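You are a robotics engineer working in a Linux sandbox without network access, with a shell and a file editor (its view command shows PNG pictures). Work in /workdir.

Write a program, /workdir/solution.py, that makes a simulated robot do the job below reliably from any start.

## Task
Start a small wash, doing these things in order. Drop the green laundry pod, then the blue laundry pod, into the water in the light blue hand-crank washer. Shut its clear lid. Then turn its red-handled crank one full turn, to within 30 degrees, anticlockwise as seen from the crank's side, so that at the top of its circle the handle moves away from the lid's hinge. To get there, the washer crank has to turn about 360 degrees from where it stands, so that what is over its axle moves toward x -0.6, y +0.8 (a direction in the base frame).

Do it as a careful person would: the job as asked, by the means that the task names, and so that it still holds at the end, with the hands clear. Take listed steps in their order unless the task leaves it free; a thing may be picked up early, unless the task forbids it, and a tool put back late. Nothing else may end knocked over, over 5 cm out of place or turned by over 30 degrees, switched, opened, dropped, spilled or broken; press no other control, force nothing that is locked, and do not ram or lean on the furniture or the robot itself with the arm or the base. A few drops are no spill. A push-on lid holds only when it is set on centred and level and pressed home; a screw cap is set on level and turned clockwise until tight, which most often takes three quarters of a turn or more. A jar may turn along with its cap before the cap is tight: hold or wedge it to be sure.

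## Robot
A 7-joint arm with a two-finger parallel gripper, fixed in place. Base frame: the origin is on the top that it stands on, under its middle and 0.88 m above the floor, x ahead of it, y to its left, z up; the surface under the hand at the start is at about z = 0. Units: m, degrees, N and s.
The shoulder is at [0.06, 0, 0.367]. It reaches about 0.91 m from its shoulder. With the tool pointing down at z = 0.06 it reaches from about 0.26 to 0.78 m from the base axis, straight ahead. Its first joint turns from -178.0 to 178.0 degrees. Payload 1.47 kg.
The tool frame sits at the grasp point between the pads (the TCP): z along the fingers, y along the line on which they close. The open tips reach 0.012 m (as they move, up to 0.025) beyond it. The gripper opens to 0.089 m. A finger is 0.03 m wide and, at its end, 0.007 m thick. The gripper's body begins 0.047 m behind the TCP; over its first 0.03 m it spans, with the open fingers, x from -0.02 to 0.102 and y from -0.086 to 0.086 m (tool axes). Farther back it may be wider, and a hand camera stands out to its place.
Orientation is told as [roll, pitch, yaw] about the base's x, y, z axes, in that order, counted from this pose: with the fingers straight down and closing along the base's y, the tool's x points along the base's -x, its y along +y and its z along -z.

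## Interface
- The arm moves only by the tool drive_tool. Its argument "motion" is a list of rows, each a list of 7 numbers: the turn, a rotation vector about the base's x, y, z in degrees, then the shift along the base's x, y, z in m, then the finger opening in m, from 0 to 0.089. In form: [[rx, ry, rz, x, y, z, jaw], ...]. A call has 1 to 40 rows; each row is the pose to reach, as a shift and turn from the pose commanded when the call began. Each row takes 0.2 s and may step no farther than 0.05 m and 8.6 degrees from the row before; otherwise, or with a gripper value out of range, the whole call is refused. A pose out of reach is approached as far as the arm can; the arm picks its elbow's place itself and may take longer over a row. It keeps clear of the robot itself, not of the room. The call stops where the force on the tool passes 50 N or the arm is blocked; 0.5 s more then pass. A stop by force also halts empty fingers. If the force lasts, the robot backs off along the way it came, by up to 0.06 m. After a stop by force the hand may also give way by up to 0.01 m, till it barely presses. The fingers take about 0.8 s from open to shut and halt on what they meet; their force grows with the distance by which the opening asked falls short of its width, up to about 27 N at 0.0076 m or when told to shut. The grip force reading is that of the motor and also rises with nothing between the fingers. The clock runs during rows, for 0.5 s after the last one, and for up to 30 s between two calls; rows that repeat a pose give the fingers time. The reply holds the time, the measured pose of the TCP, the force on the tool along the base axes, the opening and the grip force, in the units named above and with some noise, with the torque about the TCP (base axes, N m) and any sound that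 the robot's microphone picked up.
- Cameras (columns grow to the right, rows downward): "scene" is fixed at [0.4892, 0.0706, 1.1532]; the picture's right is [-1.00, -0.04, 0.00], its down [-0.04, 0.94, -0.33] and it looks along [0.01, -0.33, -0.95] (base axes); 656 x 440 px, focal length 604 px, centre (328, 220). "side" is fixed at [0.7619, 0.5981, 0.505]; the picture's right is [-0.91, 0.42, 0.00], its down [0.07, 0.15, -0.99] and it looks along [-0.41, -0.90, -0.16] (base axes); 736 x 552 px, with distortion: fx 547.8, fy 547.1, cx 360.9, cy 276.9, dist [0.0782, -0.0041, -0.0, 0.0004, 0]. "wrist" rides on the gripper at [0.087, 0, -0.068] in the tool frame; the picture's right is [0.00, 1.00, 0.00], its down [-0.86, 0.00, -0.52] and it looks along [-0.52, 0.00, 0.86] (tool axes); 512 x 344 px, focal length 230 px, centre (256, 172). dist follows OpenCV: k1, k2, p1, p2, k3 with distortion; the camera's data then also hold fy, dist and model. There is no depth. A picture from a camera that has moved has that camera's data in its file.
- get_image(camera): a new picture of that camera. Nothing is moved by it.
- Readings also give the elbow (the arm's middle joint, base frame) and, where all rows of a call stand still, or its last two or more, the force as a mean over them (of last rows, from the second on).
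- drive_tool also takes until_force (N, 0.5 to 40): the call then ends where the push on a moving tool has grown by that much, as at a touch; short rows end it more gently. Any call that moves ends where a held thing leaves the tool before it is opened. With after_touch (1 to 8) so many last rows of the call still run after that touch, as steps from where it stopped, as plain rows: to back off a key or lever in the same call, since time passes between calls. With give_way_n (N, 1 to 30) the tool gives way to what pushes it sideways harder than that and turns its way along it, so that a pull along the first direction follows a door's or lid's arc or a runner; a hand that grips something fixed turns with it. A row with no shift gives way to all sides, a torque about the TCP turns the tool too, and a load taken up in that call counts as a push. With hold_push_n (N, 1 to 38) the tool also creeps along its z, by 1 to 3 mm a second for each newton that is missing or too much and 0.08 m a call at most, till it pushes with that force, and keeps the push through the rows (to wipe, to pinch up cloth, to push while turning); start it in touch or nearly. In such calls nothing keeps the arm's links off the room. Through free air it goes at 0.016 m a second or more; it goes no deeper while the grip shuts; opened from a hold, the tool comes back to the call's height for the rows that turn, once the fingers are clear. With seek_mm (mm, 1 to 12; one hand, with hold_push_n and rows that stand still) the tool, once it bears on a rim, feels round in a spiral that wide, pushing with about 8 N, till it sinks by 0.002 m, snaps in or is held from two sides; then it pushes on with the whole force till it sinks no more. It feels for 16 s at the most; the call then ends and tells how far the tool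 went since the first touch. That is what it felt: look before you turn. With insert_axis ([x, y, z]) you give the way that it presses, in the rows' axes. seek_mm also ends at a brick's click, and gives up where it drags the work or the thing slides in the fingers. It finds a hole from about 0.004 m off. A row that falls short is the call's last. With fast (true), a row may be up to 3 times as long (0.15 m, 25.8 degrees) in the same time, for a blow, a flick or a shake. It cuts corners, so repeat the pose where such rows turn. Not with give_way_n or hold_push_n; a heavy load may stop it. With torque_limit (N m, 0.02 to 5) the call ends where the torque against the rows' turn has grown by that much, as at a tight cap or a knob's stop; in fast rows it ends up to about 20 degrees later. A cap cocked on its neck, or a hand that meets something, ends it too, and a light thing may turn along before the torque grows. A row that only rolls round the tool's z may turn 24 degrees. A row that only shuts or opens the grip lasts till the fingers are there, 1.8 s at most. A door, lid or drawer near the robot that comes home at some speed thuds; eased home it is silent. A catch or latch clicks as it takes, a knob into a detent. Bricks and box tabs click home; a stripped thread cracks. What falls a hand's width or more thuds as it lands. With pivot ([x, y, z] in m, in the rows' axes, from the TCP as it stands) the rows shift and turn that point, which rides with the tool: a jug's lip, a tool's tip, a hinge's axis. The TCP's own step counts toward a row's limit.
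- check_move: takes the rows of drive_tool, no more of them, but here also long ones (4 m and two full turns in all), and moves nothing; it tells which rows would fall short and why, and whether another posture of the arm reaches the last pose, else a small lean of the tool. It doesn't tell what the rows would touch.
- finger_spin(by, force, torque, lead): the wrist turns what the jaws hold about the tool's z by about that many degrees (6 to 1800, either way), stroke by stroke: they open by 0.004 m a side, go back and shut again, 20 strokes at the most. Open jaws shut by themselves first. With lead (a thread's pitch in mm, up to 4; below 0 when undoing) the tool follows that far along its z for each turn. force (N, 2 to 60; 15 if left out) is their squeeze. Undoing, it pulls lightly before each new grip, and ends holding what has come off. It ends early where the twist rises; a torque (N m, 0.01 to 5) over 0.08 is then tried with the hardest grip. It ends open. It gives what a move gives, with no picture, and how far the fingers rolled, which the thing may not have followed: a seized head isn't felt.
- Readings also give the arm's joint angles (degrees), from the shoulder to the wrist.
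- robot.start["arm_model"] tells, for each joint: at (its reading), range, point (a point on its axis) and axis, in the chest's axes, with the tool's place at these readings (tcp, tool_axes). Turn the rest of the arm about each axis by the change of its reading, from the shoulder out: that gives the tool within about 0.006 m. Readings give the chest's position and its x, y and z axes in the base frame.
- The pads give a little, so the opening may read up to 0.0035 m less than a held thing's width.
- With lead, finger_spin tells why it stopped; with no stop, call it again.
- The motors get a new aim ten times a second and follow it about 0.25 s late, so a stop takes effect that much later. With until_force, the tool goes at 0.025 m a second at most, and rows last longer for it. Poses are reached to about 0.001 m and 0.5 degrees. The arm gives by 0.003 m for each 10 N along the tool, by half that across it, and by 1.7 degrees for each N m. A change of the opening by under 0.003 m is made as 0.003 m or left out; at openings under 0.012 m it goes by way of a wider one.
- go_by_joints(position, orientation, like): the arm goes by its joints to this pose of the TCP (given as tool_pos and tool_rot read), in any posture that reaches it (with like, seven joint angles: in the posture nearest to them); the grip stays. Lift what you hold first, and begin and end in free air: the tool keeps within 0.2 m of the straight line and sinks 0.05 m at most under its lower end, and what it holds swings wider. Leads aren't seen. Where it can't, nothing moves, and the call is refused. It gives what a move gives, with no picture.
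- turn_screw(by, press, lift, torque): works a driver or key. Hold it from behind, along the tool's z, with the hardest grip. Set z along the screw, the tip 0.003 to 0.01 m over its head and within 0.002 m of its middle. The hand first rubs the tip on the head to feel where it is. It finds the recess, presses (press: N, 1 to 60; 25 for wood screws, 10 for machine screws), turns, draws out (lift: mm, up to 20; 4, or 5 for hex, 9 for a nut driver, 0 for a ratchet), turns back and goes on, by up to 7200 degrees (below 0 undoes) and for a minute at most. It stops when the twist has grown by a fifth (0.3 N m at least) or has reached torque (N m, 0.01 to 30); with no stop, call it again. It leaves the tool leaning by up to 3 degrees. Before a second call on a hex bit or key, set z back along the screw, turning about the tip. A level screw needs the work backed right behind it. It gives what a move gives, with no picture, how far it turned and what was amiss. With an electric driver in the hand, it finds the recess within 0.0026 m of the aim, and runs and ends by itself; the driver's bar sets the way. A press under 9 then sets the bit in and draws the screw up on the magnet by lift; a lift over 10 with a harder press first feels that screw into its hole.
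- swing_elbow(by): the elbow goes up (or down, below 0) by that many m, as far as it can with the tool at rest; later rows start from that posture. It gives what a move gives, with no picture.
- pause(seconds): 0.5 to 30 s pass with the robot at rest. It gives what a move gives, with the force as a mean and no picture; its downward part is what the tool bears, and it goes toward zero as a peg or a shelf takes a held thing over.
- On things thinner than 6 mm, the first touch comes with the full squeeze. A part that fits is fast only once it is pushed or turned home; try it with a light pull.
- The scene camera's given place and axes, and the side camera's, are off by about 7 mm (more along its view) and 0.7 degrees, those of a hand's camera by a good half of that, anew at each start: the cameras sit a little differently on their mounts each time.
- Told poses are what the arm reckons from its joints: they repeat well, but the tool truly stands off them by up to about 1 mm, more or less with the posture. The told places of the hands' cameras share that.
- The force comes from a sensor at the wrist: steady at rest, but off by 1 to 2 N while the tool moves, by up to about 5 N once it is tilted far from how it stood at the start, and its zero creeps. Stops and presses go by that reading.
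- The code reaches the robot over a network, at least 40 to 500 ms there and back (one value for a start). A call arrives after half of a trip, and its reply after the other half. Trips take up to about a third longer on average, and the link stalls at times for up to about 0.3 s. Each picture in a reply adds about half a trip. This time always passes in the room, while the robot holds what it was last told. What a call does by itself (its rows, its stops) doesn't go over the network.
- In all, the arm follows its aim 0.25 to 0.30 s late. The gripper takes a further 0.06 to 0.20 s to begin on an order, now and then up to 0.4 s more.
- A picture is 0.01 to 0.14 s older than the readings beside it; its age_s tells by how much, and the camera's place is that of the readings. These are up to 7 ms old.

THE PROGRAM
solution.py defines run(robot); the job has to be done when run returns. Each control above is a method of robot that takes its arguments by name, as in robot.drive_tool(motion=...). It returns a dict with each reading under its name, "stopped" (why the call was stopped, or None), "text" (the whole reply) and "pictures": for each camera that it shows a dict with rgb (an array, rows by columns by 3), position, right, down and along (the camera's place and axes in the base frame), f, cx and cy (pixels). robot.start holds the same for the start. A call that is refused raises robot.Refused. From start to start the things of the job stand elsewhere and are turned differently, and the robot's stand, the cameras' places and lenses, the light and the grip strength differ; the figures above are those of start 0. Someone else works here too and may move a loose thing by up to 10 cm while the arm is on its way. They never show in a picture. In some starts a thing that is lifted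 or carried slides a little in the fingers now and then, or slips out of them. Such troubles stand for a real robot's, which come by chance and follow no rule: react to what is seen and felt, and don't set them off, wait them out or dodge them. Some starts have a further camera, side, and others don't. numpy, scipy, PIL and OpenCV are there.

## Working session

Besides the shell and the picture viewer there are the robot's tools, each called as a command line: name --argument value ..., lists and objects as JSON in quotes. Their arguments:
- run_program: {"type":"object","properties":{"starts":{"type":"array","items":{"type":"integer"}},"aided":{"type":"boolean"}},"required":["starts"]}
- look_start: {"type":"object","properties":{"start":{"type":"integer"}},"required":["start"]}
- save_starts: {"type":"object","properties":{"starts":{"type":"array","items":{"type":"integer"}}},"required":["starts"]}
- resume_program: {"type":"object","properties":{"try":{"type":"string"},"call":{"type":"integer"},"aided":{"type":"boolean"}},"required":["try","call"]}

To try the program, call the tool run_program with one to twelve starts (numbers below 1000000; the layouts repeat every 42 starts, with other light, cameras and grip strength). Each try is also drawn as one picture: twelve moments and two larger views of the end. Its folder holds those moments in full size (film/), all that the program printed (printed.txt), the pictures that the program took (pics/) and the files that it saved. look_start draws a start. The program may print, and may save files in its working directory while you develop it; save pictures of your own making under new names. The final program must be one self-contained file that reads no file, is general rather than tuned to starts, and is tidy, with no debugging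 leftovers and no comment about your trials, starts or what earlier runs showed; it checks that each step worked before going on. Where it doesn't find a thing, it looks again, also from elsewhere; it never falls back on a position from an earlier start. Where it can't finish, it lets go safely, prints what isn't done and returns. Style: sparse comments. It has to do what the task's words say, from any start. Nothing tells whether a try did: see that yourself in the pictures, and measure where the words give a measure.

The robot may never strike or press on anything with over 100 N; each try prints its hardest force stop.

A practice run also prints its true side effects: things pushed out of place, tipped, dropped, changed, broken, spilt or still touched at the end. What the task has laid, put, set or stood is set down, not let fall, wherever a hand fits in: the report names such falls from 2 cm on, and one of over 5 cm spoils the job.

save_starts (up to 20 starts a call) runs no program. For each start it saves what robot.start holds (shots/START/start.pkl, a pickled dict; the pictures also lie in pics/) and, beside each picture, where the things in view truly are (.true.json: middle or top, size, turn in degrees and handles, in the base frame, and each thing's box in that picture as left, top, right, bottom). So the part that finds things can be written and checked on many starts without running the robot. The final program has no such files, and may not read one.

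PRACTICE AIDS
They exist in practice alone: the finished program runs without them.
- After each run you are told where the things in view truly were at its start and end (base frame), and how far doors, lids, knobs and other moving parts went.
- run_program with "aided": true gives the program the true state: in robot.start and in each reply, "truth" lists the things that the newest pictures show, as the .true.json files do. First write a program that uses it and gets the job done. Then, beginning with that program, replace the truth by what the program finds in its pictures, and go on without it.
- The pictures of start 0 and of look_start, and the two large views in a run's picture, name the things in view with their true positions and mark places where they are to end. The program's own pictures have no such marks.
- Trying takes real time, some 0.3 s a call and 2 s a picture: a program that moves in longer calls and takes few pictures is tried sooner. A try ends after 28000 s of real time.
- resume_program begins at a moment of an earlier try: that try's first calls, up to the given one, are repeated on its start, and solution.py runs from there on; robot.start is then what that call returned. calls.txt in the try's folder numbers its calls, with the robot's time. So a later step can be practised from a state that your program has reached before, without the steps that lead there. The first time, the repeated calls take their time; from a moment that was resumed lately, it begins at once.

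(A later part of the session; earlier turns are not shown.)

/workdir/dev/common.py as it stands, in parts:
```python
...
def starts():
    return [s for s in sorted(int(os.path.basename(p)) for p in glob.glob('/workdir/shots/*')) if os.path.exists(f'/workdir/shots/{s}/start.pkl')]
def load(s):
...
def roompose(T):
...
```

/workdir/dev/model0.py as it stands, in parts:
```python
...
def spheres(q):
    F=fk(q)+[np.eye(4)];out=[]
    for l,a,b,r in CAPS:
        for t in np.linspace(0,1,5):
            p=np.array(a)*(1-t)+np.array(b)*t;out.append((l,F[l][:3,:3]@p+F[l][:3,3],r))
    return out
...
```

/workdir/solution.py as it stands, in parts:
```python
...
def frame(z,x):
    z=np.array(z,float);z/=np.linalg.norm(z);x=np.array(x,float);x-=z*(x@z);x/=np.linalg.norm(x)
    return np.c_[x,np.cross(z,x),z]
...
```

View /workdir/dev/a.png

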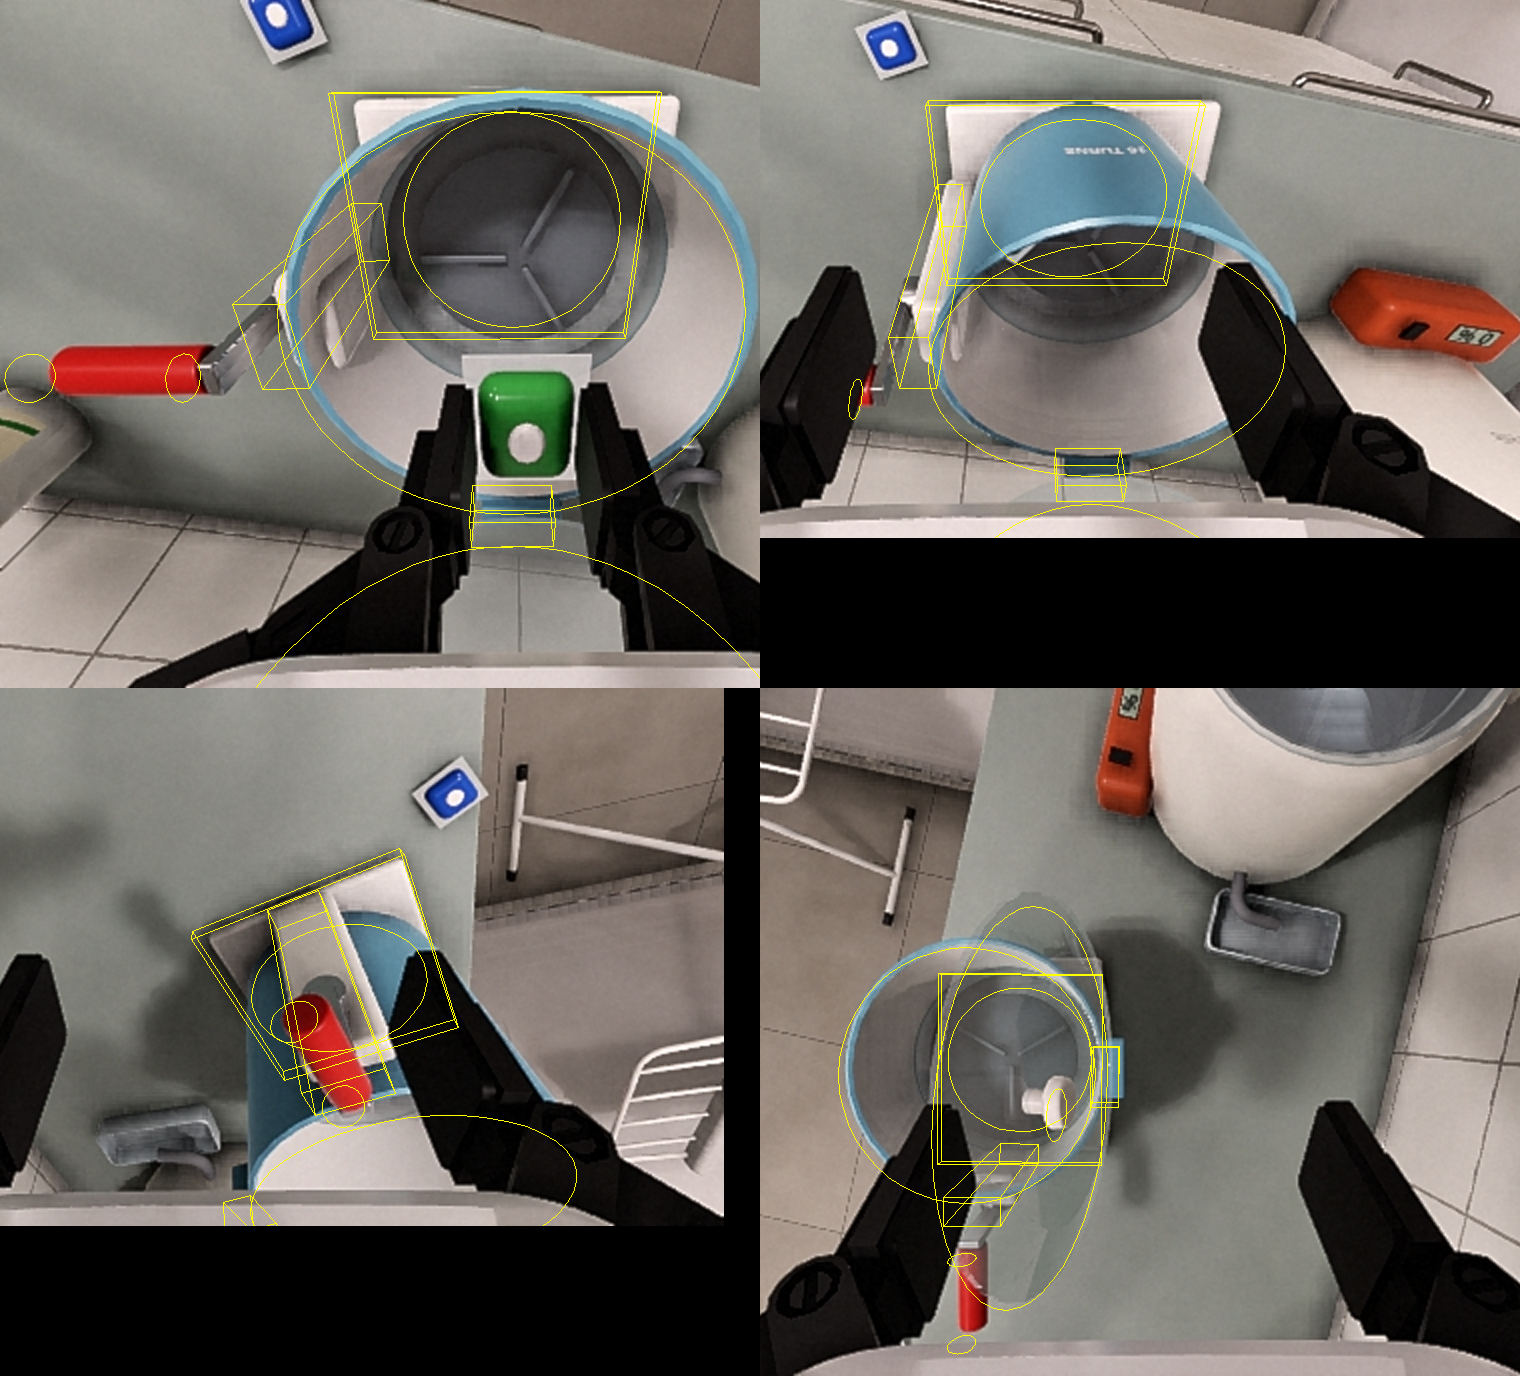

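```bash
mkdir -p /workdir/dev/parts; cd /workdir/dev
cat > build.sh <<'E'
#!/bin/sh
cat /workdir/dev/parts/[0-9]*.py > /workdir/solution.py
for f in "$@"; do cat $f >> /workdir/solution.py; done
E
chmod +x build.sh
cat > parts/1_arm.py <<'E'
"""Start a small wash: green pod, blue pod, shut the lid, one turn of the crank."""
import cv2
import numpy as np
from scipy.optimize import least_squares
from scipy.spatial.transform import Rotation

DEG = np.pi / 180
EX, EY, EZ = np.eye(3)
TOOL_DOWN = np.diag([-1.0, 1.0, -1.0])


class Trouble(Exception):
    """A step could not be done."""


def turn(axis, angle):
    angle = np.asarray(angle, float)
    flat = Rotation.from_rotvec(angle.reshape(-1, 1) * axis).as_matrix()
    return flat.reshape(angle.shape + (3, 3))


def lean(x, y):
    return Rotation.from_rotvec(np.stack([x, y, 0 * x], -1)).as_matrix()


def apply(rot, vec):
    return (rot @ np.asarray(vec)[..., None])[..., 0]


def unit(vec):
    return vec / np.linalg.norm(vec, axis=-1, keepdims=True)


def wrap(angle, period=2 * np.pi):
    return (angle + period / 2) % period - period / 2


def stack(*columns):
    return np.stack(np.broadcast_arrays(*columns), -1)


class Placement:
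    """A frame that stands on the counter, given in the base frame."""

    def __init__(self, x, y, yaw):
        self.origin = np.array([x, y, 0.0])
        self.yaw = yaw
        self.rot = turn(EZ, yaw)

    def to_base(self, points):
        return np.asarray(points) @ self.rot.T + self.origin

    def to_local(self, points):
        return (np.asarray(points) - self.origin) @ self.rot


# ---------------------------------------------------------------- kinematics

SHOULDER = np.array([0.06, 0.0, 0.367])
LINKS = [(SHOULDER, 0), ((0, 0, 0), -1), ((0, -0.293, 0), 1), ((0.0525, 0, 0), 1),
         ((0.0775, -0.3425, 0), 1), ((0, 0, 0), 1), ((0.076, 0.097, 0), -1)]
FLANGE_TO_TCP = 0.15
Q_LOW = np.array([-170, -75, -110, 4, -170, -88, -168]) * DEG
Q_HIGH = np.array([170, 112, 110, 148, 170, 170, 168]) * DEG


def from_reading(angles):
    q = np.array(angles, float)
    q[3] = 180 - q[3]
    return q * DEG


def to_reading(q):
    angles = q / DEG
    angles[3] = 180 - angles[3]
    return angles.tolist()


def chain(q):
    """Axes and origins of the seven links and the tool, for rows of joint angles."""
    n = len(q)
    rots, origins = np.empty((n, 8, 3, 3)), np.empty((n, 8, 3))
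    x, y, z = (np.tile(axis, (n, 1)) for axis in (EX, EY, EZ))
    at = np.zeros((n, 3))
    cos, sin = np.cos(q)[..., None], np.sin(q)[..., None]
    for i, (offset, twist) in enumerate(LINKS):
        at = at + offset[0] * x + offset[1] * y + offset[2] * z
        if twist:
            y, z = twist * z, -twist * y
        x, y = cos[:, i] * x + sin[:, i] * y, cos[:, i] * y - sin[:, i] * x
        rots[:, i, :, 0], rots[:, i, :, 1], rots[:, i, :, 2], origins[:, i] = x, y, z, at
    rots[:, 7], origins[:, 7] = rots[:, 6], at + FLANGE_TO_TCP * z
    return rots, origins


def tool_pose(q):
    rots, origins = chain(np.atleast_2d(q))
    return (origins[:, 7], rots[:, 7]) if np.ndim(q) == 2 else (origins[0, 7], rots[0, 7])


def solve(q, pos, rot, steps):
    """Least-motion inverse kinematics, as the robot does it; gives the angles and the miss."""
    for step in range(steps + 1):
        rots, origins = chain(q)
        spin = 0.5 * np.cross(rots[:, 7], rot, axis=1).sum(2)
        shift = pos - origins[:, 7]
        if step == steps:
            break
        axes = rots[:, :7, :, 2]
        jac = np.concatenate([np.cross(axes, origins[:, 7:] - origins[:, :7]), axes], 2)
        gram = jac.transpose(0, 2, 1) @ jac + 2e-4 * np.eye(6)
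        move = (jac @ np.linalg.solve(gram, np.concatenate([shift, spin], 1)[..., None]))[..., 0]
        move *= 0.4 / np.maximum(0.4, np.abs(move).max(1, keepdims=True))
        q = np.clip(q + move, Q_LOW, Q_HIGH)
    askew = np.linalg.norm(rot - rots[:, 7], axis=(1, 2))
    return q, np.linalg.norm(shift, axis=1) + 0.1 * askew


def track(q, pos, rot, key=0):
    """Postures along tool paths (N, K, ...), followed both ways from the pose `key`."""
    path, miss = np.empty(pos.shape[:2] + (7,)), np.empty(pos.shape[:2])
    path[:, key], miss[:, key] = solve(q, pos[:, key], rot[:, key], 14)
    for k in [*range(key + 1, pos.shape[1]), *range(key - 1, -1, -1)]:
        before = path[:, k - 1 if k > key else k + 1]
        path[:, k], miss[:, k] = solve(before, pos[:, k], rot[:, k], 3)
    return path, miss.max(1)


E
cat > parts/2_world.py <<'E'
# ---------------------------------------------------------------- shapes and clearance

ARM, HAND, PAD = range(3)
WANTED_GAP = np.array([0.022, 0.012, 0.007])

# Link (-1 is the base, 7 the tool), two ends, radius, number of spheres.
CAPSULES = [
    (-1, (0.06, 0, 0.12), (0.06, 0, 0.24), 0.052, 3),
    (0, (0, 0, -0.07), (0, 0, 0), 0.051, 2),
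    (0, (0, -0.02, 0), (0, 0.03, 0), 0.053, 2),
    (1, (0, 0, 0.08), (0, -0.11, 0.075), 0.054, 3),
    (1, (0, -0.12, 0.03), (0, -0.19, 0), 0.051, 2),
    (2, (0, 0, -0.08), (0.035, 0, -0.03), 0.049, 2),
    (2, (0.0525, 0.025, 0), (0.0525, -0.025, 0), 0.052, 2),
    (3, (0, 0, 0.078), (0.0775, -0.085, 0.072), 0.053, 4),
    (3, (0.0775, -0.09, 0.03), (0.0775, -0.1, 0), 0.047, 2),
    (3, (0.0775, -0.135, 0), (0.0775, -0.17, 0), 0.044, 2),
    (4, (0, 0.01, -0.14), (0, 0.035, -0.1), 0.044, 2),
    (4, (0, 0.055, -0.065), (0, 0.06, 0), 0.043, 3),
    (5, (0, 0, -0.025), (0, 0, 0.03), 0.045, 2),
    (5, (0.038, 0, 0.012), (0.076, 0, 0), 0.049, 2),
    (5, (0.076, 0.03, 0), (0.076, 0.06, 0), 0.046, 2),
    (7, (0, 0, -0.16), (0, 0, -0.16), 0.047, 1),
    (7, (0.005, -0.048, -0.16), (0.005, -0.048, -0.16), 0.014, 1),
    (7, (0, -0.015, -0.125), (0, 0.015, -0.125), 0.04, 2),
    (7, (0, -0.026, -0.092), (0, 0.026, -0.092), 0.032, 3),
    (7, (0, -0.036, -0.066), (0, 0.036, -0.066), 0.023, 4),
    (7, (-0.044, -0.009, -0.089), (-0.044, 0.009, -0.089), 0.016, 2),
    (7, (-0.044, -0.009, -0.111), (-0.044, 0.009, -0.111), 0.016, 2),
    (7, (0.048, 0, -0.114), (0.068, 0, -0.099), 0.011, 2),
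    (7, (0.093, 0, -0.078), (0.093, 0, -0.078), 0.022, 1)]
BALLS = [(link, centre, radius) for link, a, b, radius, count in CAPSULES
         for centre in np.linspace(a, b, count)]
BALL_LINK = np.array([ball[0] for ball in BALLS])
BALL_CENTRE = np.array([ball[1] for ball in BALLS])
FINGER_RADII = [0.012, 0.014, 0.015, 0.011, 0.011, 0.01, 0.01, 0.006, 0.006, 0.006]
FINGER_KINDS = [HAND] * 3 + [PAD] * 7
RADIUS = np.array([ball[2] for ball in BALLS] + FINGER_RADII * 2)
LINK = np.r_[BALL_LINK, [7] * 2 * len(FINGER_RADII)]
KIND = np.r_[np.where(BALL_LINK == 7, HAND, ARM), FINGER_KINDS * 2]
SELF_PAIRS = np.nonzero(((LINK[:, None] >= 5) & (LINK <= 2) & (RADIUS[:, None] > 0.0105))
                        | ((LINK[:, None] == 4) & (LINK <= 1))
                        | ((LINK[:, None] == 7) & (LINK >= 3) & (LINK <= 4) & (RADIUS[:, None] > 0.0105)))

# The robot's own stand, in the base frame. Boxes are two corners, posts are x, y, radius, top.
STAND_BOXES = [((-0.17, -0.131, 0.066), (0.146, 0.212, 0.101)),
               ((-0.21, 0.08, 0.86), (-0.01, 0.26, 1.05)),
               ((-0.03, -0.03, 0.1), (0.02, 0.03, 0.15))]
STAND_POSTS = [(-0.115, 0.17, 0.035, 1.0), (0.0, 0.0, 0.105, 0.07), (0.06, 0.0, 0.064, 0.11)]

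# The workplace in its own frame: x along the wall from the sink, y out from the wall.
COUNTER_LENGTH, COUNTER_DEPTH = 1.75, 0.62
SHELF_DEPTH, SHELF_TOP = 0.26, 0.59
ROOM_BOXES = [((-2, -1, -1), (3, 0, 3)),
              ((COUNTER_LENGTH, -1, -1), (3, 3, 3)),
              ((-2, -1, 0.567), (3, SHELF_DEPTH, SHELF_TOP)),
              ((-2, -1, 0.915), (3, SHELF_DEPTH, 1.3)),
              ((-2, -1, SHELF_TOP), (0.505, 0.225, 0.92)),
              ((1.025, -1, SHELF_TOP), (3, 0.225, 0.69)),
              ((1.28, -1, SHELF_TOP), (3, 0.225, 0.92)),
              ((0.75, -1, 0.535), (0.77, 0.22, 0.57)),
              ((0.75, -1, 0.41), (0.77, 0.03, 0.92)),
              ((0.75, -1, 0.885), (0.77, 0.22, 0.92)),
              ((-0.5, -1, -1), (0.0, 0.3, 0.57)),
              ((1.235, 0.11, -1), (1.345, 0.29, 0.04)),
              ((1.28, 0.19, -1), (1.4, 0.27, 0.1)),
              ((1.39, 0.35, -1), (1.58, 0.465, 0.085)),
              ((0.57, 0.13, 0.2), (0.59, 0.2, 0.238)),
              ((0.11, 0.44, -1), (0.21, 0.54, 0.035))]
ROOM_POSTS = [(0.58, 0.141, 0.047, 0.17), (0.58, 0.141, 0.02, 0.238), (0.32, 0.15, 0.062, 0.16),
              (0.385, 0.19, 0.025, 0.15), (0.17, 0.1, 0.04, 0.24), (1.5, 0.25, 0.158, 0.35)]

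# The washer in its own frame: x along the crank's axle, y toward the lid's hinge.
RIM_RADIUS, RIM_TOP, WATER_LEVEL = 0.109, 0.216, 0.105
HINGE = np.array([0.0, 0.12, 0.216])
LID_RADIUS, LID_FACE, LID_OPEN, KNOB_OUT = 0.11, 0.005, 75 * DEG, 0.171
AXLE_HEIGHT, CRANK_THROW = 0.15, 0.075
HANDLE_FROM, HANDLE_TO, HANDLE_RADIUS = 0.148, 0.215, 0.011
WASHER_BOXES = [((-0.127, -0.107, -1), (0.127, 0.107, 0.013)),
                ((0.098, -0.031, -1), (0.129, 0.031, 0.198)),
                ((0.12, -0.016, 0.134), (0.145, 0.016, 0.166)),
                ((-0.026, 0.104, 0.19), (0.026, 0.13, 0.224))]

POD_WIDTH, POD_HEIGHT = 0.031, 0.017


def finger_reach(jaw):
    """How far the finger tips reach past the TCP."""
    return np.sqrt(0.055 ** 2 - (jaw / 2 - 0.0085) ** 2) - 0.03


def finger_balls(jaw):
    half, tip = jaw / 2, finger_reach(jaw)
    swing = np.arcsin((half - 0.0085) / 0.055) + 26 * DEG
    one = np.stack([stack(0, 0.035 + 0.046 * np.sin(swing), 0.046 * np.cos(swing) - 0.091),
                    stack(0, half + 0.025, tip - 0.061), stack(0, half + 0.012, tip - 0.046),
                    stack(-0.006, half + 0.008, tip - 0.031), stack(0.006, half + 0.008, tip - 0.031),
                    stack(-0.007, half + 0.005, tip - 0.017), stack(0.007, half + 0.005, tip - 0.017),
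                    *(stack(x, half + 0.0035, tip - 0.0055) for x in (-0.01, 0, 0.01))], 1)
    return np.concatenate([one, one * [1, -1, 1]], 1)


def robot_balls(q, jaw):
    rots, origins = chain(q)
    parts = [np.broadcast_to(BALL_CENTRE[BALL_LINK < 0], (len(q), (BALL_LINK < 0).sum(), 3))]
    for link in np.unique(BALL_LINK[BALL_LINK >= 0]):
        parts.append(BALL_CENTRE[BALL_LINK == link] @ rots[:, link].transpose(0, 2, 1) + origins[:, link, None])
    fingers = finger_balls(np.broadcast_to(jaw, len(q)))
    parts.append(fingers @ rots[:, 7].transpose(0, 2, 1) + origins[:, 7, None])
    return np.concatenate(parts, 1)


def outside(*overs):
    """Signed distance from how far a point lies beyond each pair of a solid's faces."""
    deepest, square = overs[0], np.maximum(overs[0], 0) ** 2
    for over in overs[1:]:
        deepest, square = np.maximum(deepest, over), square + np.maximum(over, 0) ** 2
    return np.sqrt(square) + np.minimum(deepest, 0)


def split(points):
    return np.ascontiguousarray(np.moveaxis(points, -1, 0), np.float32)


def distance_to_solids(points, boxes=(), posts=()):
    x, y, z = xyz = split(points)
    nearest = np.full(x.shape, 9, np.float32)
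    for low, high in boxes:
        np.minimum(nearest, outside(*(np.maximum(a - v, v - b) for v, a, b in zip(xyz, low, high))), nearest)
    for px, py, radius, top in posts:
        np.minimum(nearest, outside(np.sqrt((x - px) ** 2 + (y - py) ** 2) - radius, z - top), nearest)
    return nearest


def distance_to_lid(points, lowest, highest):
    """Distance to all that the lid and its knob sweep between two angles."""
    x, y, z = split(points - HINGE)
    angle = np.clip(np.arctan2(z, -y), lowest, highest).astype(np.float32)
    cos, sin = np.cos(angle), np.sin(angle)
    out, up = z * sin - y * cos, y * sin + z * cos
    disc = outside(np.sqrt(x * x + (out - 0.12) ** 2) - LID_RADIUS, np.abs(up - 0.002) - 0.003)
    knob = outside(np.sqrt(x * x + (out - KNOB_OUT) ** 2) - 0.016, np.abs(up - 0.016) - 0.015)
    return disc, knob


def distance_to_crank(points, angle):
    x, y, z = split(points - AXLE_HEIGHT * EZ)
    cos, sin = np.float32(np.cos(angle)), np.float32(np.sin(angle))
    out, across = z * cos - y * sin, y * cos + z * sin
    arm = outside(np.abs(x - 0.14) - 0.007, np.abs(across) - 0.011, np.abs(out - CRANK_THROW / 2) - 0.049)
    handle = outside(np.sqrt(across ** 2 + (out - CRANK_THROW) ** 2) - HANDLE_RADIUS,
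                     np.maximum(HANDLE_FROM - x, x - HANDLE_TO))
    return arm, handle


def handle_point(x, angle):
    return stack(x, -CRANK_THROW * np.sin(angle), AXLE_HEIGHT + CRANK_THROW * np.cos(angle))


class World:
    """What is known of the surroundings."""

    def __init__(self):
        self.room = None
        self.washer = None
        self.washer_doubt = 0.025
        self.lid = (LID_OPEN - 3 * DEG, LID_OPEN + 3 * DEG)
        self.crank = 0.0
        self.pods = {}

    def clearances(self, q, jaw, lid=None, crank=None, touching=()):
        """Each posture's gap to each kind of thing, as a share of the gap wanted."""
        balls = robot_balls(q, jaw)
        pads, shares = KIND == PAD, {}

        def note(name, distance, doubt, among):
            if name in touching:
                among = among & ~pads
            shares[name] = ((distance - RADIUS) / (WANTED_GAP[KIND] + doubt))[:, among].min(1)

        moving = LINK >= 1
        note('counter', balls[..., 2], 0.0, moving)
        note('stand', distance_to_solids(balls, STAND_BOXES, STAND_POSTS), 0.0, moving)
        a, b = SELF_PAIRS
        apart = np.sqrt(sum((v[:, a] - v[:, b]) ** 2 for v in split(balls)))
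        shares['self'] = (apart - RADIUS[a] - RADIUS[b]).min(1) / 0.018
        if self.room is not None:
            note('room', distance_to_solids(self.room.to_local(balls), ROOM_BOXES, ROOM_POSTS), 0.014, moving)
        for colour, pod in self.pods.items():
            post = (float(pod.origin[0]), float(pod.origin[1]), 0.021, POD_HEIGHT)
            note(colour, distance_to_solids(balls, posts=[post]), 0.0, moving)
        if self.washer is None:
            beyond = np.linalg.norm(balls[..., :2] - SHOULDER[:2], axis=-1)
            note('washer', outside(0.17 - beyond, balls[..., 2] - 0.44), 0.0, moving)
            return shares
        local, doubt = self.washer.to_local(balls), self.washer_doubt
        wall = outside(np.abs(np.hypot(local[..., 0], local[..., 1]) - (RIM_RADIUS - 0.005)) - 0.005,
                       local[..., 2] - RIM_TOP)
        body = distance_to_solids(local, WASHER_BOXES, [(0.0, 0.0, 0.1, WATER_LEVEL + 0.02)])
        disc, knob = distance_to_lid(local, *(self.lid if lid is None else lid))
        arm, handle = distance_to_crank(local, self.crank if crank is None else crank)
        note('washer', np.minimum(np.minimum(wall, body), arm), doubt, moving)
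        note('lid', disc, doubt, moving)
        note('knob', knob, doubt, moving)
        note('handle', handle, doubt, moving)
        return shares

    def clearance(self, q, jaw, **state):
        return np.min(list(self.clearances(q, jaw, **state).values()), 0)


E
cat > parts/3_plan.py <<'E'
# ---------------------------------------------------------------- planning

CAMERA_AT = np.array([0.087, 0.0, -0.068])
CAMERA_AXES = np.array([[0, 1, 0], [-0.856, 0, -0.517], [-0.517, 0, 0.856]]).T
WIDE, POD_GAP, POD_RELEASE, HANDLE_GAP = 0.089, 0.06, 0.055, 0.05
LEAST_CLEARANCE = 0.3


class Manoeuvre:
    """A family of tool paths. `paths(x)` gives positions, axes and a cost for rows of free choices."""
    key = 0
    whole = ()
    touching = ()
    jaw = WIDE

    def state(self):
        return {}

    def judge(self, world, postures):
        """Clearance of posture paths (N, K, 7)."""
        n, k = postures.shape[:2]

        def spread(values):
            return np.tile(np.broadcast_to(values, k), n)

        state = self.state()
        if 'lid' in state:
            state['lid'] = [spread(angle)[:, None] for angle in state['lid']]
        if 'crank' in state:
            state['crank'] = spread(state['crank'])[:, None]
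        shares = world.clearance(postures.reshape(-1, 7), spread(self.jaw), touching=self.touching, **state)
        return shares.reshape(n, k).min(1)


class Look(Manoeuvre):
    """Points the wrist camera at a place from about a given side."""

    def __init__(self, target, distance, jaw, unlike=None):
        self.target, self.distance, self.jaw, self.unlike = target, distance, jaw, unlike
        self.low = np.array([-np.pi, -45 * DEG, -45 * DEG, 0.8 * distance, 0.0])
        self.high = np.array([np.pi, 45 * DEG, 45 * DEG, 1.4 * distance, 18 * DEG])

    def paths(self, x):
        yaw, lean_x, lean_y, distance, raised = x.T
        sight = lean(lean_x, lean_y) @ turn(EZ, yaw) @ np.diag([1.0, -1.0, -1.0])
        rot = sight @ turn(EX, -raised) @ CAMERA_AXES.T
        pos = self.target - sight[:, :, 2] * distance[:, None] - rot @ CAMERA_AT
        cost = 0.6 * (lean_x ** 2 + lean_y ** 2) + 0.6 * np.abs(distance / self.distance - 1)
        cost += 0.5 * np.abs(raised - 12 * DEG)
        if self.unlike is not None:
            cost += 0.6 * np.maximum(rot[:, :, 1] @ self.unlike[:, 1] + 0.3, 0)
        return pos[:, None], rot[:, None], cost

    def judge(self, world, postures):
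        return super().judge(world, postures) / 1.3


class Pick(Manoeuvre):
    """Comes in along the fingers and ends round a pod, pads at two of its sides."""
    back = np.array([0.085, 0.055, 0.025, 0.0, 0.0])
    key = 3
    whole = (0,)
    jaw = np.array([POD_GAP] * 4 + [POD_WIDTH])
    low = np.array([0, -20, -22, -65, -0.4 / DEG]) * DEG
    high = np.array([4 / DEG, 20, 22, 65, 0.6 / DEG]) * DEG

    def __init__(self, colour, pod):
        self.pod, self.touching = pod, (colour, 'counter')

    def paths(self, x):
        side, skew, roll, pitch, rise = x.T
        rot = turn(EZ, self.pod.yaw + np.floor(side) * 90 * DEG + skew) @ turn(EX, roll) @ turn(EY, pitch) @ TOOL_DOWN
        dip = -rot[:, 2]
        lowest = [finger_reach(jaw) * dip[:, 2] + 0.015 * np.abs(dip[:, 0]) + (jaw / 2 + 0.007) * np.abs(dip[:, 1])
                  for jaw in (POD_GAP, POD_WIDTH)]
        bite = stack(0.011 * np.clip(dip[:, 0] / 0.6, -1, 1), 0, finger_reach(POD_WIDTH) - 0.006)
        pos = self.pod.origin - apply(rot, bite)
        pos[:, 2] = np.maximum(*lowest) + 0.003
        away = unit(np.maximum(rise, 0)[:, None] * EZ - rot[:, :, 2])
        cost = 0.45 * pitch ** 2 + 3 * roll ** 2 + 2.5 * skew ** 2 + 0.2 * np.maximum(rise, 0)
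        return pos[:, None] + away[:, None] * self.back[:, None], np.repeat(rot[:, None], len(self.back), 1), cost


class Drop(Manoeuvre):
    """Lowers a held pod into the tub's mouth."""
    back = np.array([0.1, 0.065, 0.03, 0.0])
    key = 3
    jaw = POD_RELEASE + 0.005
    low = np.array([-np.pi, -50 * DEG, -50 * DEG, -0.035, -0.045, 0.165])
    high = np.array([np.pi, 50 * DEG, 50 * DEG, 0.035, 0.02, 0.23])

    def __init__(self, washer):
        self.washer = washer

    def paths(self, x):
        yaw, lean_x, lean_y = x.T[:3]
        rot = lean(lean_x, lean_y) @ turn(EZ, yaw) @ TOOL_DOWN
        pos = self.washer.to_base(x[:, 3:]) - 0.017 * rot[:, :, 2]
        away = unit(EZ - rot[:, :, 2])
        cost = 0.3 * (lean_x ** 2 + lean_y ** 2) + 4 * (x[:, 5] - self.low[5]) + 50 * (x[:, 3] ** 2 + x[:, 4] ** 2)
        return pos[:, None] + away[:, None] * self.back[:, None], np.repeat(rot[:, None], len(self.back), 1), cost

    def judge(self, world, postures):
        return super().judge(world, postures) / 1.4


class PushLid(Manoeuvre):
    """Follows the lid's outer face with the shut finger tips from one angle down to another."""
    jaw = 0.0
    touching = ('lid',)
    low = np.array([-np.pi, -100 * DEG, -100 * DEG, -np.pi, 0.03, 0.0])
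    high = np.array([np.pi, 100 * DEG, 100 * DEG, np.pi, 0.09, 1.0])

    def __init__(self, washer, start, end):
        self.washer = washer
        arc = np.linspace(start, end, 2 + int((start - end) / (9 * DEG)))
        self.angles = np.r_[start, start, arc]
        self.above = np.r_[0.05, 0.025, 0 * arc]
        self.key = 2
        self.pressing = end == 0
        if self.pressing:
            self.touching = ('lid', 'washer')

    def state(self):
        return {'lid': (0.0, self.angles)}

    def paths(self, x):
        yaw, lean_x, lean_y, bearing, off_centre, follow = x.T
        side, out = off_centre * np.sin(bearing), 0.12 + off_centre * np.cos(bearing)
        face = turn(EX, -self.angles)
        along = turn(EX, follow[:, None] * (self.angles[-1] - self.angles))
        rot = along @ (lean(lean_x, lean_y) @ turn(EZ, yaw) @ TOOL_DOWN)[:, None]
        facing = np.einsum('ki,nkij->nkj', face[:, :, 2], rot)
        proud = LID_FACE + self.above + 0.015 * np.abs(facing[..., 0]) + 0.007 * np.abs(facing[..., 1])
        tip = HINGE + apply(face, stack(side[:, None], -out[:, None], proud))
        pos = tip - finger_reach(0.0) * rot[..., 2]
        cost = 4 * np.maximum(0.19 - out, 0) + 30 * np.maximum(0.11 - out, 0) + 0.05 * follow
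        cost += 3 * np.maximum(facing[..., 2].max(1), 0) + (0.5 if self.pressing else 0.15) * (1 + facing[:, -1, 2])
        return self.washer.to_base(pos), self.washer.rot @ rot, cost


class TurnCrank(Manoeuvre):
    """Takes the handle between the pads and carries it round its circle."""
    back = np.array([0.075, 0.045, 0.02])
    key = 3
    whole = (0,)
    touching = ('handle',)
    low = np.array([0, -110 * DEG, -35 * DEG, 0.178, -0.004] + [-50 * DEG] * 4)
    high = np.array([2, 110 * DEG, 90 * DEG, 0.205, 0.014] + [50 * DEG] * 4)
    plain = (5, 6, 7, 8)

    def __init__(self, washer, start, end, step=20 * DEG):
        self.washer = washer
        arc = np.linspace(start, end, 1 + int(np.ceil((end - start) / step - 1e-6)))
        self.angles = np.r_[[start] * 3, arc, [end] * 3]
        self.backs = np.r_[self.back, 0 * arc, self.back[::-1]]
        self.jaw = np.where((self.backs > 0) | (self.angles == start) | (self.angles == end),
                            HANDLE_GAP, 2 * HANDLE_RADIUS)

    def state(self):
        return {'crank': self.angles}

    def paths(self, x):
        flip, roll, tilt, grip_x, depth, roll_a, roll_b, tilt_a, tilt_b = x.T[..., None]
        across, down = np.sin(self.angles), (1 - np.cos(self.angles)) / 2
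        rot = (turn(EX, roll + roll_a * across + roll_b * down) @ turn(EY, tilt + tilt_a * across + tilt_b * down)
               @ turn(EZ, np.pi * np.floor(flip)) @ TOOL_DOWN)
        pos = handle_point(grip_x, self.angles) - rot[..., 2] * (depth + self.backs)[..., None]
        cost = 0.08 * roll ** 2 + 0.05 * tilt ** 2 + 6 * np.abs(grip_x - 0.19) + 12 * np.abs(depth - 0.005)
        cost += 0.2 * np.hypot(roll_a, roll_b) + 0.9 * np.hypot(tilt_a, tilt_b)
        return self.washer.to_base(pos), self.washer.rot @ rot, cost[:, 0]


class Plan:
    """One path of a manoeuvre, with the postures that the arm will take."""

    def __init__(self, choice, pos, rot, postures, clearance):
        self.choice, self.pos, self.rot, self.postures, self.clearance = choice, pos, rot, postures, clearance


class Planner:
    def __init__(self, world):
        self.world = world
        self.rng = np.random.default_rng(0)
        samples = self.rng.uniform(Q_LOW, Q_HIGH, (60000, 7))
        samples[:, 2] *= self.rng.uniform(0.2, 1, len(samples))
        pos, rot = tool_pose(samples)
        useful = (pos[:, 2] > -0.05) & (pos[:, 2] < 0.7) & (rot[:, 2, 2] < 0.4)
        self.seeds = samples[useful]
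        self.seed_marks = self.marks(pos[useful], rot[useful])

    @staticmethod
    def marks(pos, rot):
        return np.c_[pos * 4, rot[:, :, 2], 0.6 * rot[:, :, 0]].astype(np.float32)

    def seeds_for(self, pos, rot):
        apart = (self.seed_marks ** 2).sum(1) - 2 * self.marks(pos, rot) @ self.seed_marks.T
        nearest = np.argpartition(apart, 4, axis=1)[:, :4]
        return self.seeds[nearest[np.arange(len(pos)), self.rng.integers(0, 4, len(pos))]]

    def rate(self, move, choices, q, now):
        """Follows each choice from its seed posture; gives postures, clearances and scores."""
        pos, rot, cost = move.paths(choices)
        if q is None:
            q = self.seeds_for(pos[:, move.key], rot[:, move.key])
        postures, miss = track(q, pos, rot, move.key)
        clearance = -10 - 100 * miss
        near = miss < 0.03
        if near.any():
            clearance[near] = move.judge(self.world, postures[near])
        clearance = np.where(miss > 0.0008, np.minimum(clearance, 0) - 100 * miss, clearance)
        room_left = np.minimum(postures - Q_LOW, Q_HIGH - postures).min((1, 2))
        stride = np.abs(np.diff(postures, axis=1)).max((1, 2), initial=0)
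        cost = cost + 1.5 * np.maximum(12 * DEG - room_left, 0) + 1.5 * np.maximum(stride - 16 * DEG, 0)
        cost += 0.3 * np.maximum(np.abs(postures[..., 2]).max(1) - 50 * DEG, 0)
        cost += 0.012 * np.abs(postures[:, 0] - now).sum(1)
        score = np.minimum(clearance, 1.3) + 1.5 * np.minimum(clearance - 0.8, 0) - cost
        return postures, clearance, score

    def search(self, move, now, effort=1):
        """Evolves choices and postures; gives the best few plans that differ in posture."""
        span, count, kept = move.high - move.low, 500 * effort, 40
        choices = self.rng.uniform(move.low, move.high, (count, len(span)))
        choices[:count * 2 // 3, list(getattr(move, 'plain', ()))] = 0
        postures, clearance, score = self.rate(move, choices, None, now)
        for generation in range(8 + 6 * effort):
            best = self.varied(postures[:, move.key], score, kept)
            choices, postures, clearance, score = choices[best], postures[best], clearance[best], score[best]
            if generation >= 5 and clearance[0] > 1.2:
                break
            parents = (self.rng.uniform(0, 1, 160 * effort) ** 2 * len(best)).astype(int)
            size = 10 ** self.rng.uniform(-1.9, -0.7, (len(parents), 1))
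            change = self.rng.normal(size=(len(parents), len(span))) * span * size
            change *= self.rng.uniform(size=change.shape) < 0.6
            change[:, list(move.whole)] = 0
            young = np.clip(choices[parents] + change, move.low, move.high)
            q = postures[parents, move.key] + self.rng.normal(size=(len(parents), 7)) * 2.5 * size
            rated = self.rate(move, young, np.clip(q, Q_LOW, Q_HIGH), now)
            choices, postures, clearance, score = (
                np.concatenate(pair) for pair in zip((choices, postures, clearance, score), (young, *rated)))
        best = self.varied(postures[:, move.key], score, 5, per_group=1)
        pos, rot, _ = move.paths(choices[best])
        plans = [Plan(choices[i], pos[k], rot[k], postures[i], clearance[i]) for k, i in enumerate(best)]
        if plans[0].clearance < 0.6 and effort < 3:
            return max(plans, self.search(move, now, 3), key=lambda found: found[0].clearance)
        return plans

    @staticmethod
    def varied(q, score, count, per_group=5):
        chosen = []
        for i in np.argsort(-score):
            if (np.abs(q[chosen] - q[i]).max(1, initial=0) < 35 * DEG).sum() < per_group:
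                chosen.append(i)
                if len(chosen) == count:
                    break
        return chosen

    def transit(self, start, goal, jaw):
        """Waypoints in joint space from one posture to another, or None."""
        ends = self.world.clearance(np.array([start, goal]), jaw)
        for wanted, tries in ((1.6, 120), (1.1, 300), (0.7, 900)):
            def free(q):
                from_ends = np.linalg.norm(q[:, None] - [start, goal], axis=2)
                needed = np.minimum(wanted, (ends - 0.08 + 2.5 * np.maximum(from_ends - 0.08, 0)).min(1))
                return self.world.clearance(q, jaw) >= needed

            way = self.connect(start, goal, free, tries)
            if way is not None:
                return self.shorten(way, free)
        return None

    @staticmethod
    def line(a, b):
        return np.linspace(a, b, 2 + int(np.linalg.norm((b - a) * [1, 1, 0.8, 0.8, 0.4, 0.4, 0.2]) / (2 * DEG)))

    def connect(self, start, goal, free, tries):
        if free(self.line(start, goal)).all():
            return [start, goal]
        trees = [([start], [None]), ([goal], [None])]

        def grow(tree, target):
            nodes, parents = tree
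            parent = int(np.argmin(np.linalg.norm(np.array(nodes) - target, axis=1)))
            line = self.line(nodes[parent], target)
            good = free(line)
            reached = len(line) - 1 if good.all() else int(np.argmin(good)) - 2
            if reached < 1:
                return False, False
            for k in [*range(12, reached, 12), reached]:
                nodes.append(line[k])
                parents.append(parent)
                parent = len(nodes) - 1
            return True, good.all()

        def branch(tree):
            nodes, parents = tree
            at, way = len(nodes) - 1, []
            while at is not None:
                way.append(nodes[at])
                at = parents[at]
            return way

        for attempt in range(tries):
            one, other = trees[attempt % 2], trees[1 - attempt % 2]
            share = self.rng.uniform()
            target = share * start + (1 - share) * goal + self.rng.normal(size=7) * self.rng.uniform(0.2, 1.1)
            if grow(one, np.clip(target, Q_LOW, Q_HIGH))[0] and grow(other, one[0][-1])[1]:
                return branch(trees[0])[::-1] + branch(trees[1])[1:]
        return None

    def shorten(self, way, free):
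        for _ in range(3):
            if len(way) == 2:
                break
            dense = np.concatenate([np.linspace(a, b, 5)[:-1] for a, b in zip(way, way[1:])] + [way[-1:]])
            way, at = [dense[0]], 0
            while at < len(dense) - 1:
                reach = range(len(dense) - 1, at + 1, -max(1, (len(dense) - at) // 14))
                at = next((k for k in reach if free(self.line(dense[at], dense[k])).all()), at + 1)
                way.append(dense[at])
        return way


E
cat > feas.py <<'E'
import sys,time;sys.path.insert(0,'/workdir')
from common import *
import importlib.util
def lib():
    src=''.join(open(f).read() for f in sorted(glob.glob('/workdir/dev/parts/[0-9]*.py')))
    open('/workdir/dev/sol.py','w').write(src);import sol;return sol
S=lib()
ROOM=json.load(open('/workdir/dev/rooms.json')) if os.path.exists('/workdir/dev/rooms.json') else {}
def trueroom(s,T):
    p=roompose(T)
    if p is None:
        if str(s%42) not in ROOM: return None
        return S.Placement(*ROOM[str(s%42)])
    a=np.radians(p[0]);o=p[1]+S.turn(S.EZ,a)[:2,:2]@[-0.37,-0.5];return S.Placement(o[0],o[1],a)
def truewasher(T):
    C=T['washer crank'];L=T['hand-crank washer lid'];d=np.array(C['pivot'][:2])-L['pivot'][:2]
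    y=np.arctan2(d[1],d[0])+np.arctan2(0.1204,0.135);c=np.array(C['pivot'][:2])-0.135*np.array([np.cos(y),np.sin(y)])
    return S.Placement(c[0],c[1],y)
def why(w,m,p):
    k=len(p.postures);st=m.state()
    if 'lid' in st: st['lid']=[np.broadcast_to(a,k)[:,None] for a in st['lid']]
    if 'crank' in st: st['crank']=st['crank'][:,None]
    c=w.clearances(p.postures,np.broadcast_to(m.jaw,k),touching=m.touching,**st)
    return {n:round(float(v.min()),2) for n,v in c.items() if v.min()<1}
if __name__=='__main__':
    for s in ([int(a) for a in sys.argv[1:]] or starts()):
        d,T=load(s);w=S.World();w.room=trueroom(s,T) or S.Placement(-.37,-.5,0);w.washer=truewasher(T);w.washer_doubt=0.002
        if s in (17,27,33) and trueroom(s,T) is None: continue
        w.pods={str(i):S.Placement(*p['centre'][:2],np.radians(p['yaw'])) for i,p in enumerate(T['pods'])}
        P=S.Planner(w);q=S.from_reading(d['joint angles']);t0=time.time();out=f'{s} start {w.clearance(q[None],.089)[0]:.1f}'
        for name,m in [('p0',S.Pick('0',w.pods['0'])),('p1',S.Pick('1',w.pods['1'])),('drop',S.Drop(w.washer)),('nudge',S.PushLid(w.washer,S.LID_OPEN,45*S.DEG)),('press',S.PushLid(w.washer,8*S.DEG,0)),('crank',S.TurnCrank(w.washer,0,2*np.pi))]:
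            if name=='drop': w.pods={}
            if name=='press': w.lid=(0,0)
            p=P.search(m,q)[0];out+=f' {name} {p.clearance:.1f}'
            if p.clearance<0.8: out+=f' {why(w,m,p)} {(p.choice).round(2)}'
        print(out,'t %.0f'%(time.time()-t0),flush=True)
E
OMP_NUM_THREADS=1 python3 feas.py 29 0 3 12 16 35 19 21 36 37
```

```text
29 start 2.2 p0 1.6 p1 1.5 drop 1.3 nudge 1.3 press 1.5 crank 1.1 t 8
0 start 0.2 p0 1.3 p1 1.4 drop 1.4 nudge 0.8 press 1.4 crank 1.0 t 8
3 start -0.1 p0 1.7 p1 1.3 drop 1.3 nudge 1.2 press 1.4 crank 1.1 t 7
12 start 0.2 p0 1.6 p1 1.7 drop 1.0 nudge 1.9 press 1.5 crank -0.8 {'room': 0.83, 'washer': -0.85, 'lid': 0.51} [ 1.36 -0.62 -0.21  0.2   0.01 -0.06 -0.06  0.03  0.04] t 22
16 start 0.6 p0 1.6 p1 1.5 drop 0.8 nudge 1.5 press 1.4 crank -1.0 {'washer': -1.02, 'lid': 0.33, 'handle': 0.92} [ 1.36 -0.73 -0.19  0.19  0.01  0.    0.03  0.01  0.03] t 23
35 start -0.4 p0 1.3 p1 1.3 drop 1.3 nudge 1.6 press 1.5 crank -1.3 {'washer': -1.35, 'lid': -1.35, 'knob': 0.86, 'handle': 0.89} [ 0.02 -0.12 -0.35  0.18  0.01 -0.2   0.06  0.07  0.1 ] t 23
19 start -0.2 p0 1.3 p1 1.3 drop 1.4 nudge 1.9 press 1.7 crank 1.1 t 9
21 start -0.4 p0 1.3 p1 0.9 drop 1.4 nudge 0.8 {'room': 0.8, 'lid': 0.78} [-0.37  0.42 -0.8  -0.71  0.09  0.5 ] press 1.5 crank 0.8 t 38
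36 start 1.1 p0 0.9 p1 1.5 drop 1.5 nudge 1.2 press 1.5 crank 0.8 t 8
37 start 0.7 p0 1.3 p1 1.7 drop 1.4 nudge 1.4 press 1.9 crank 1.1 t 7
```

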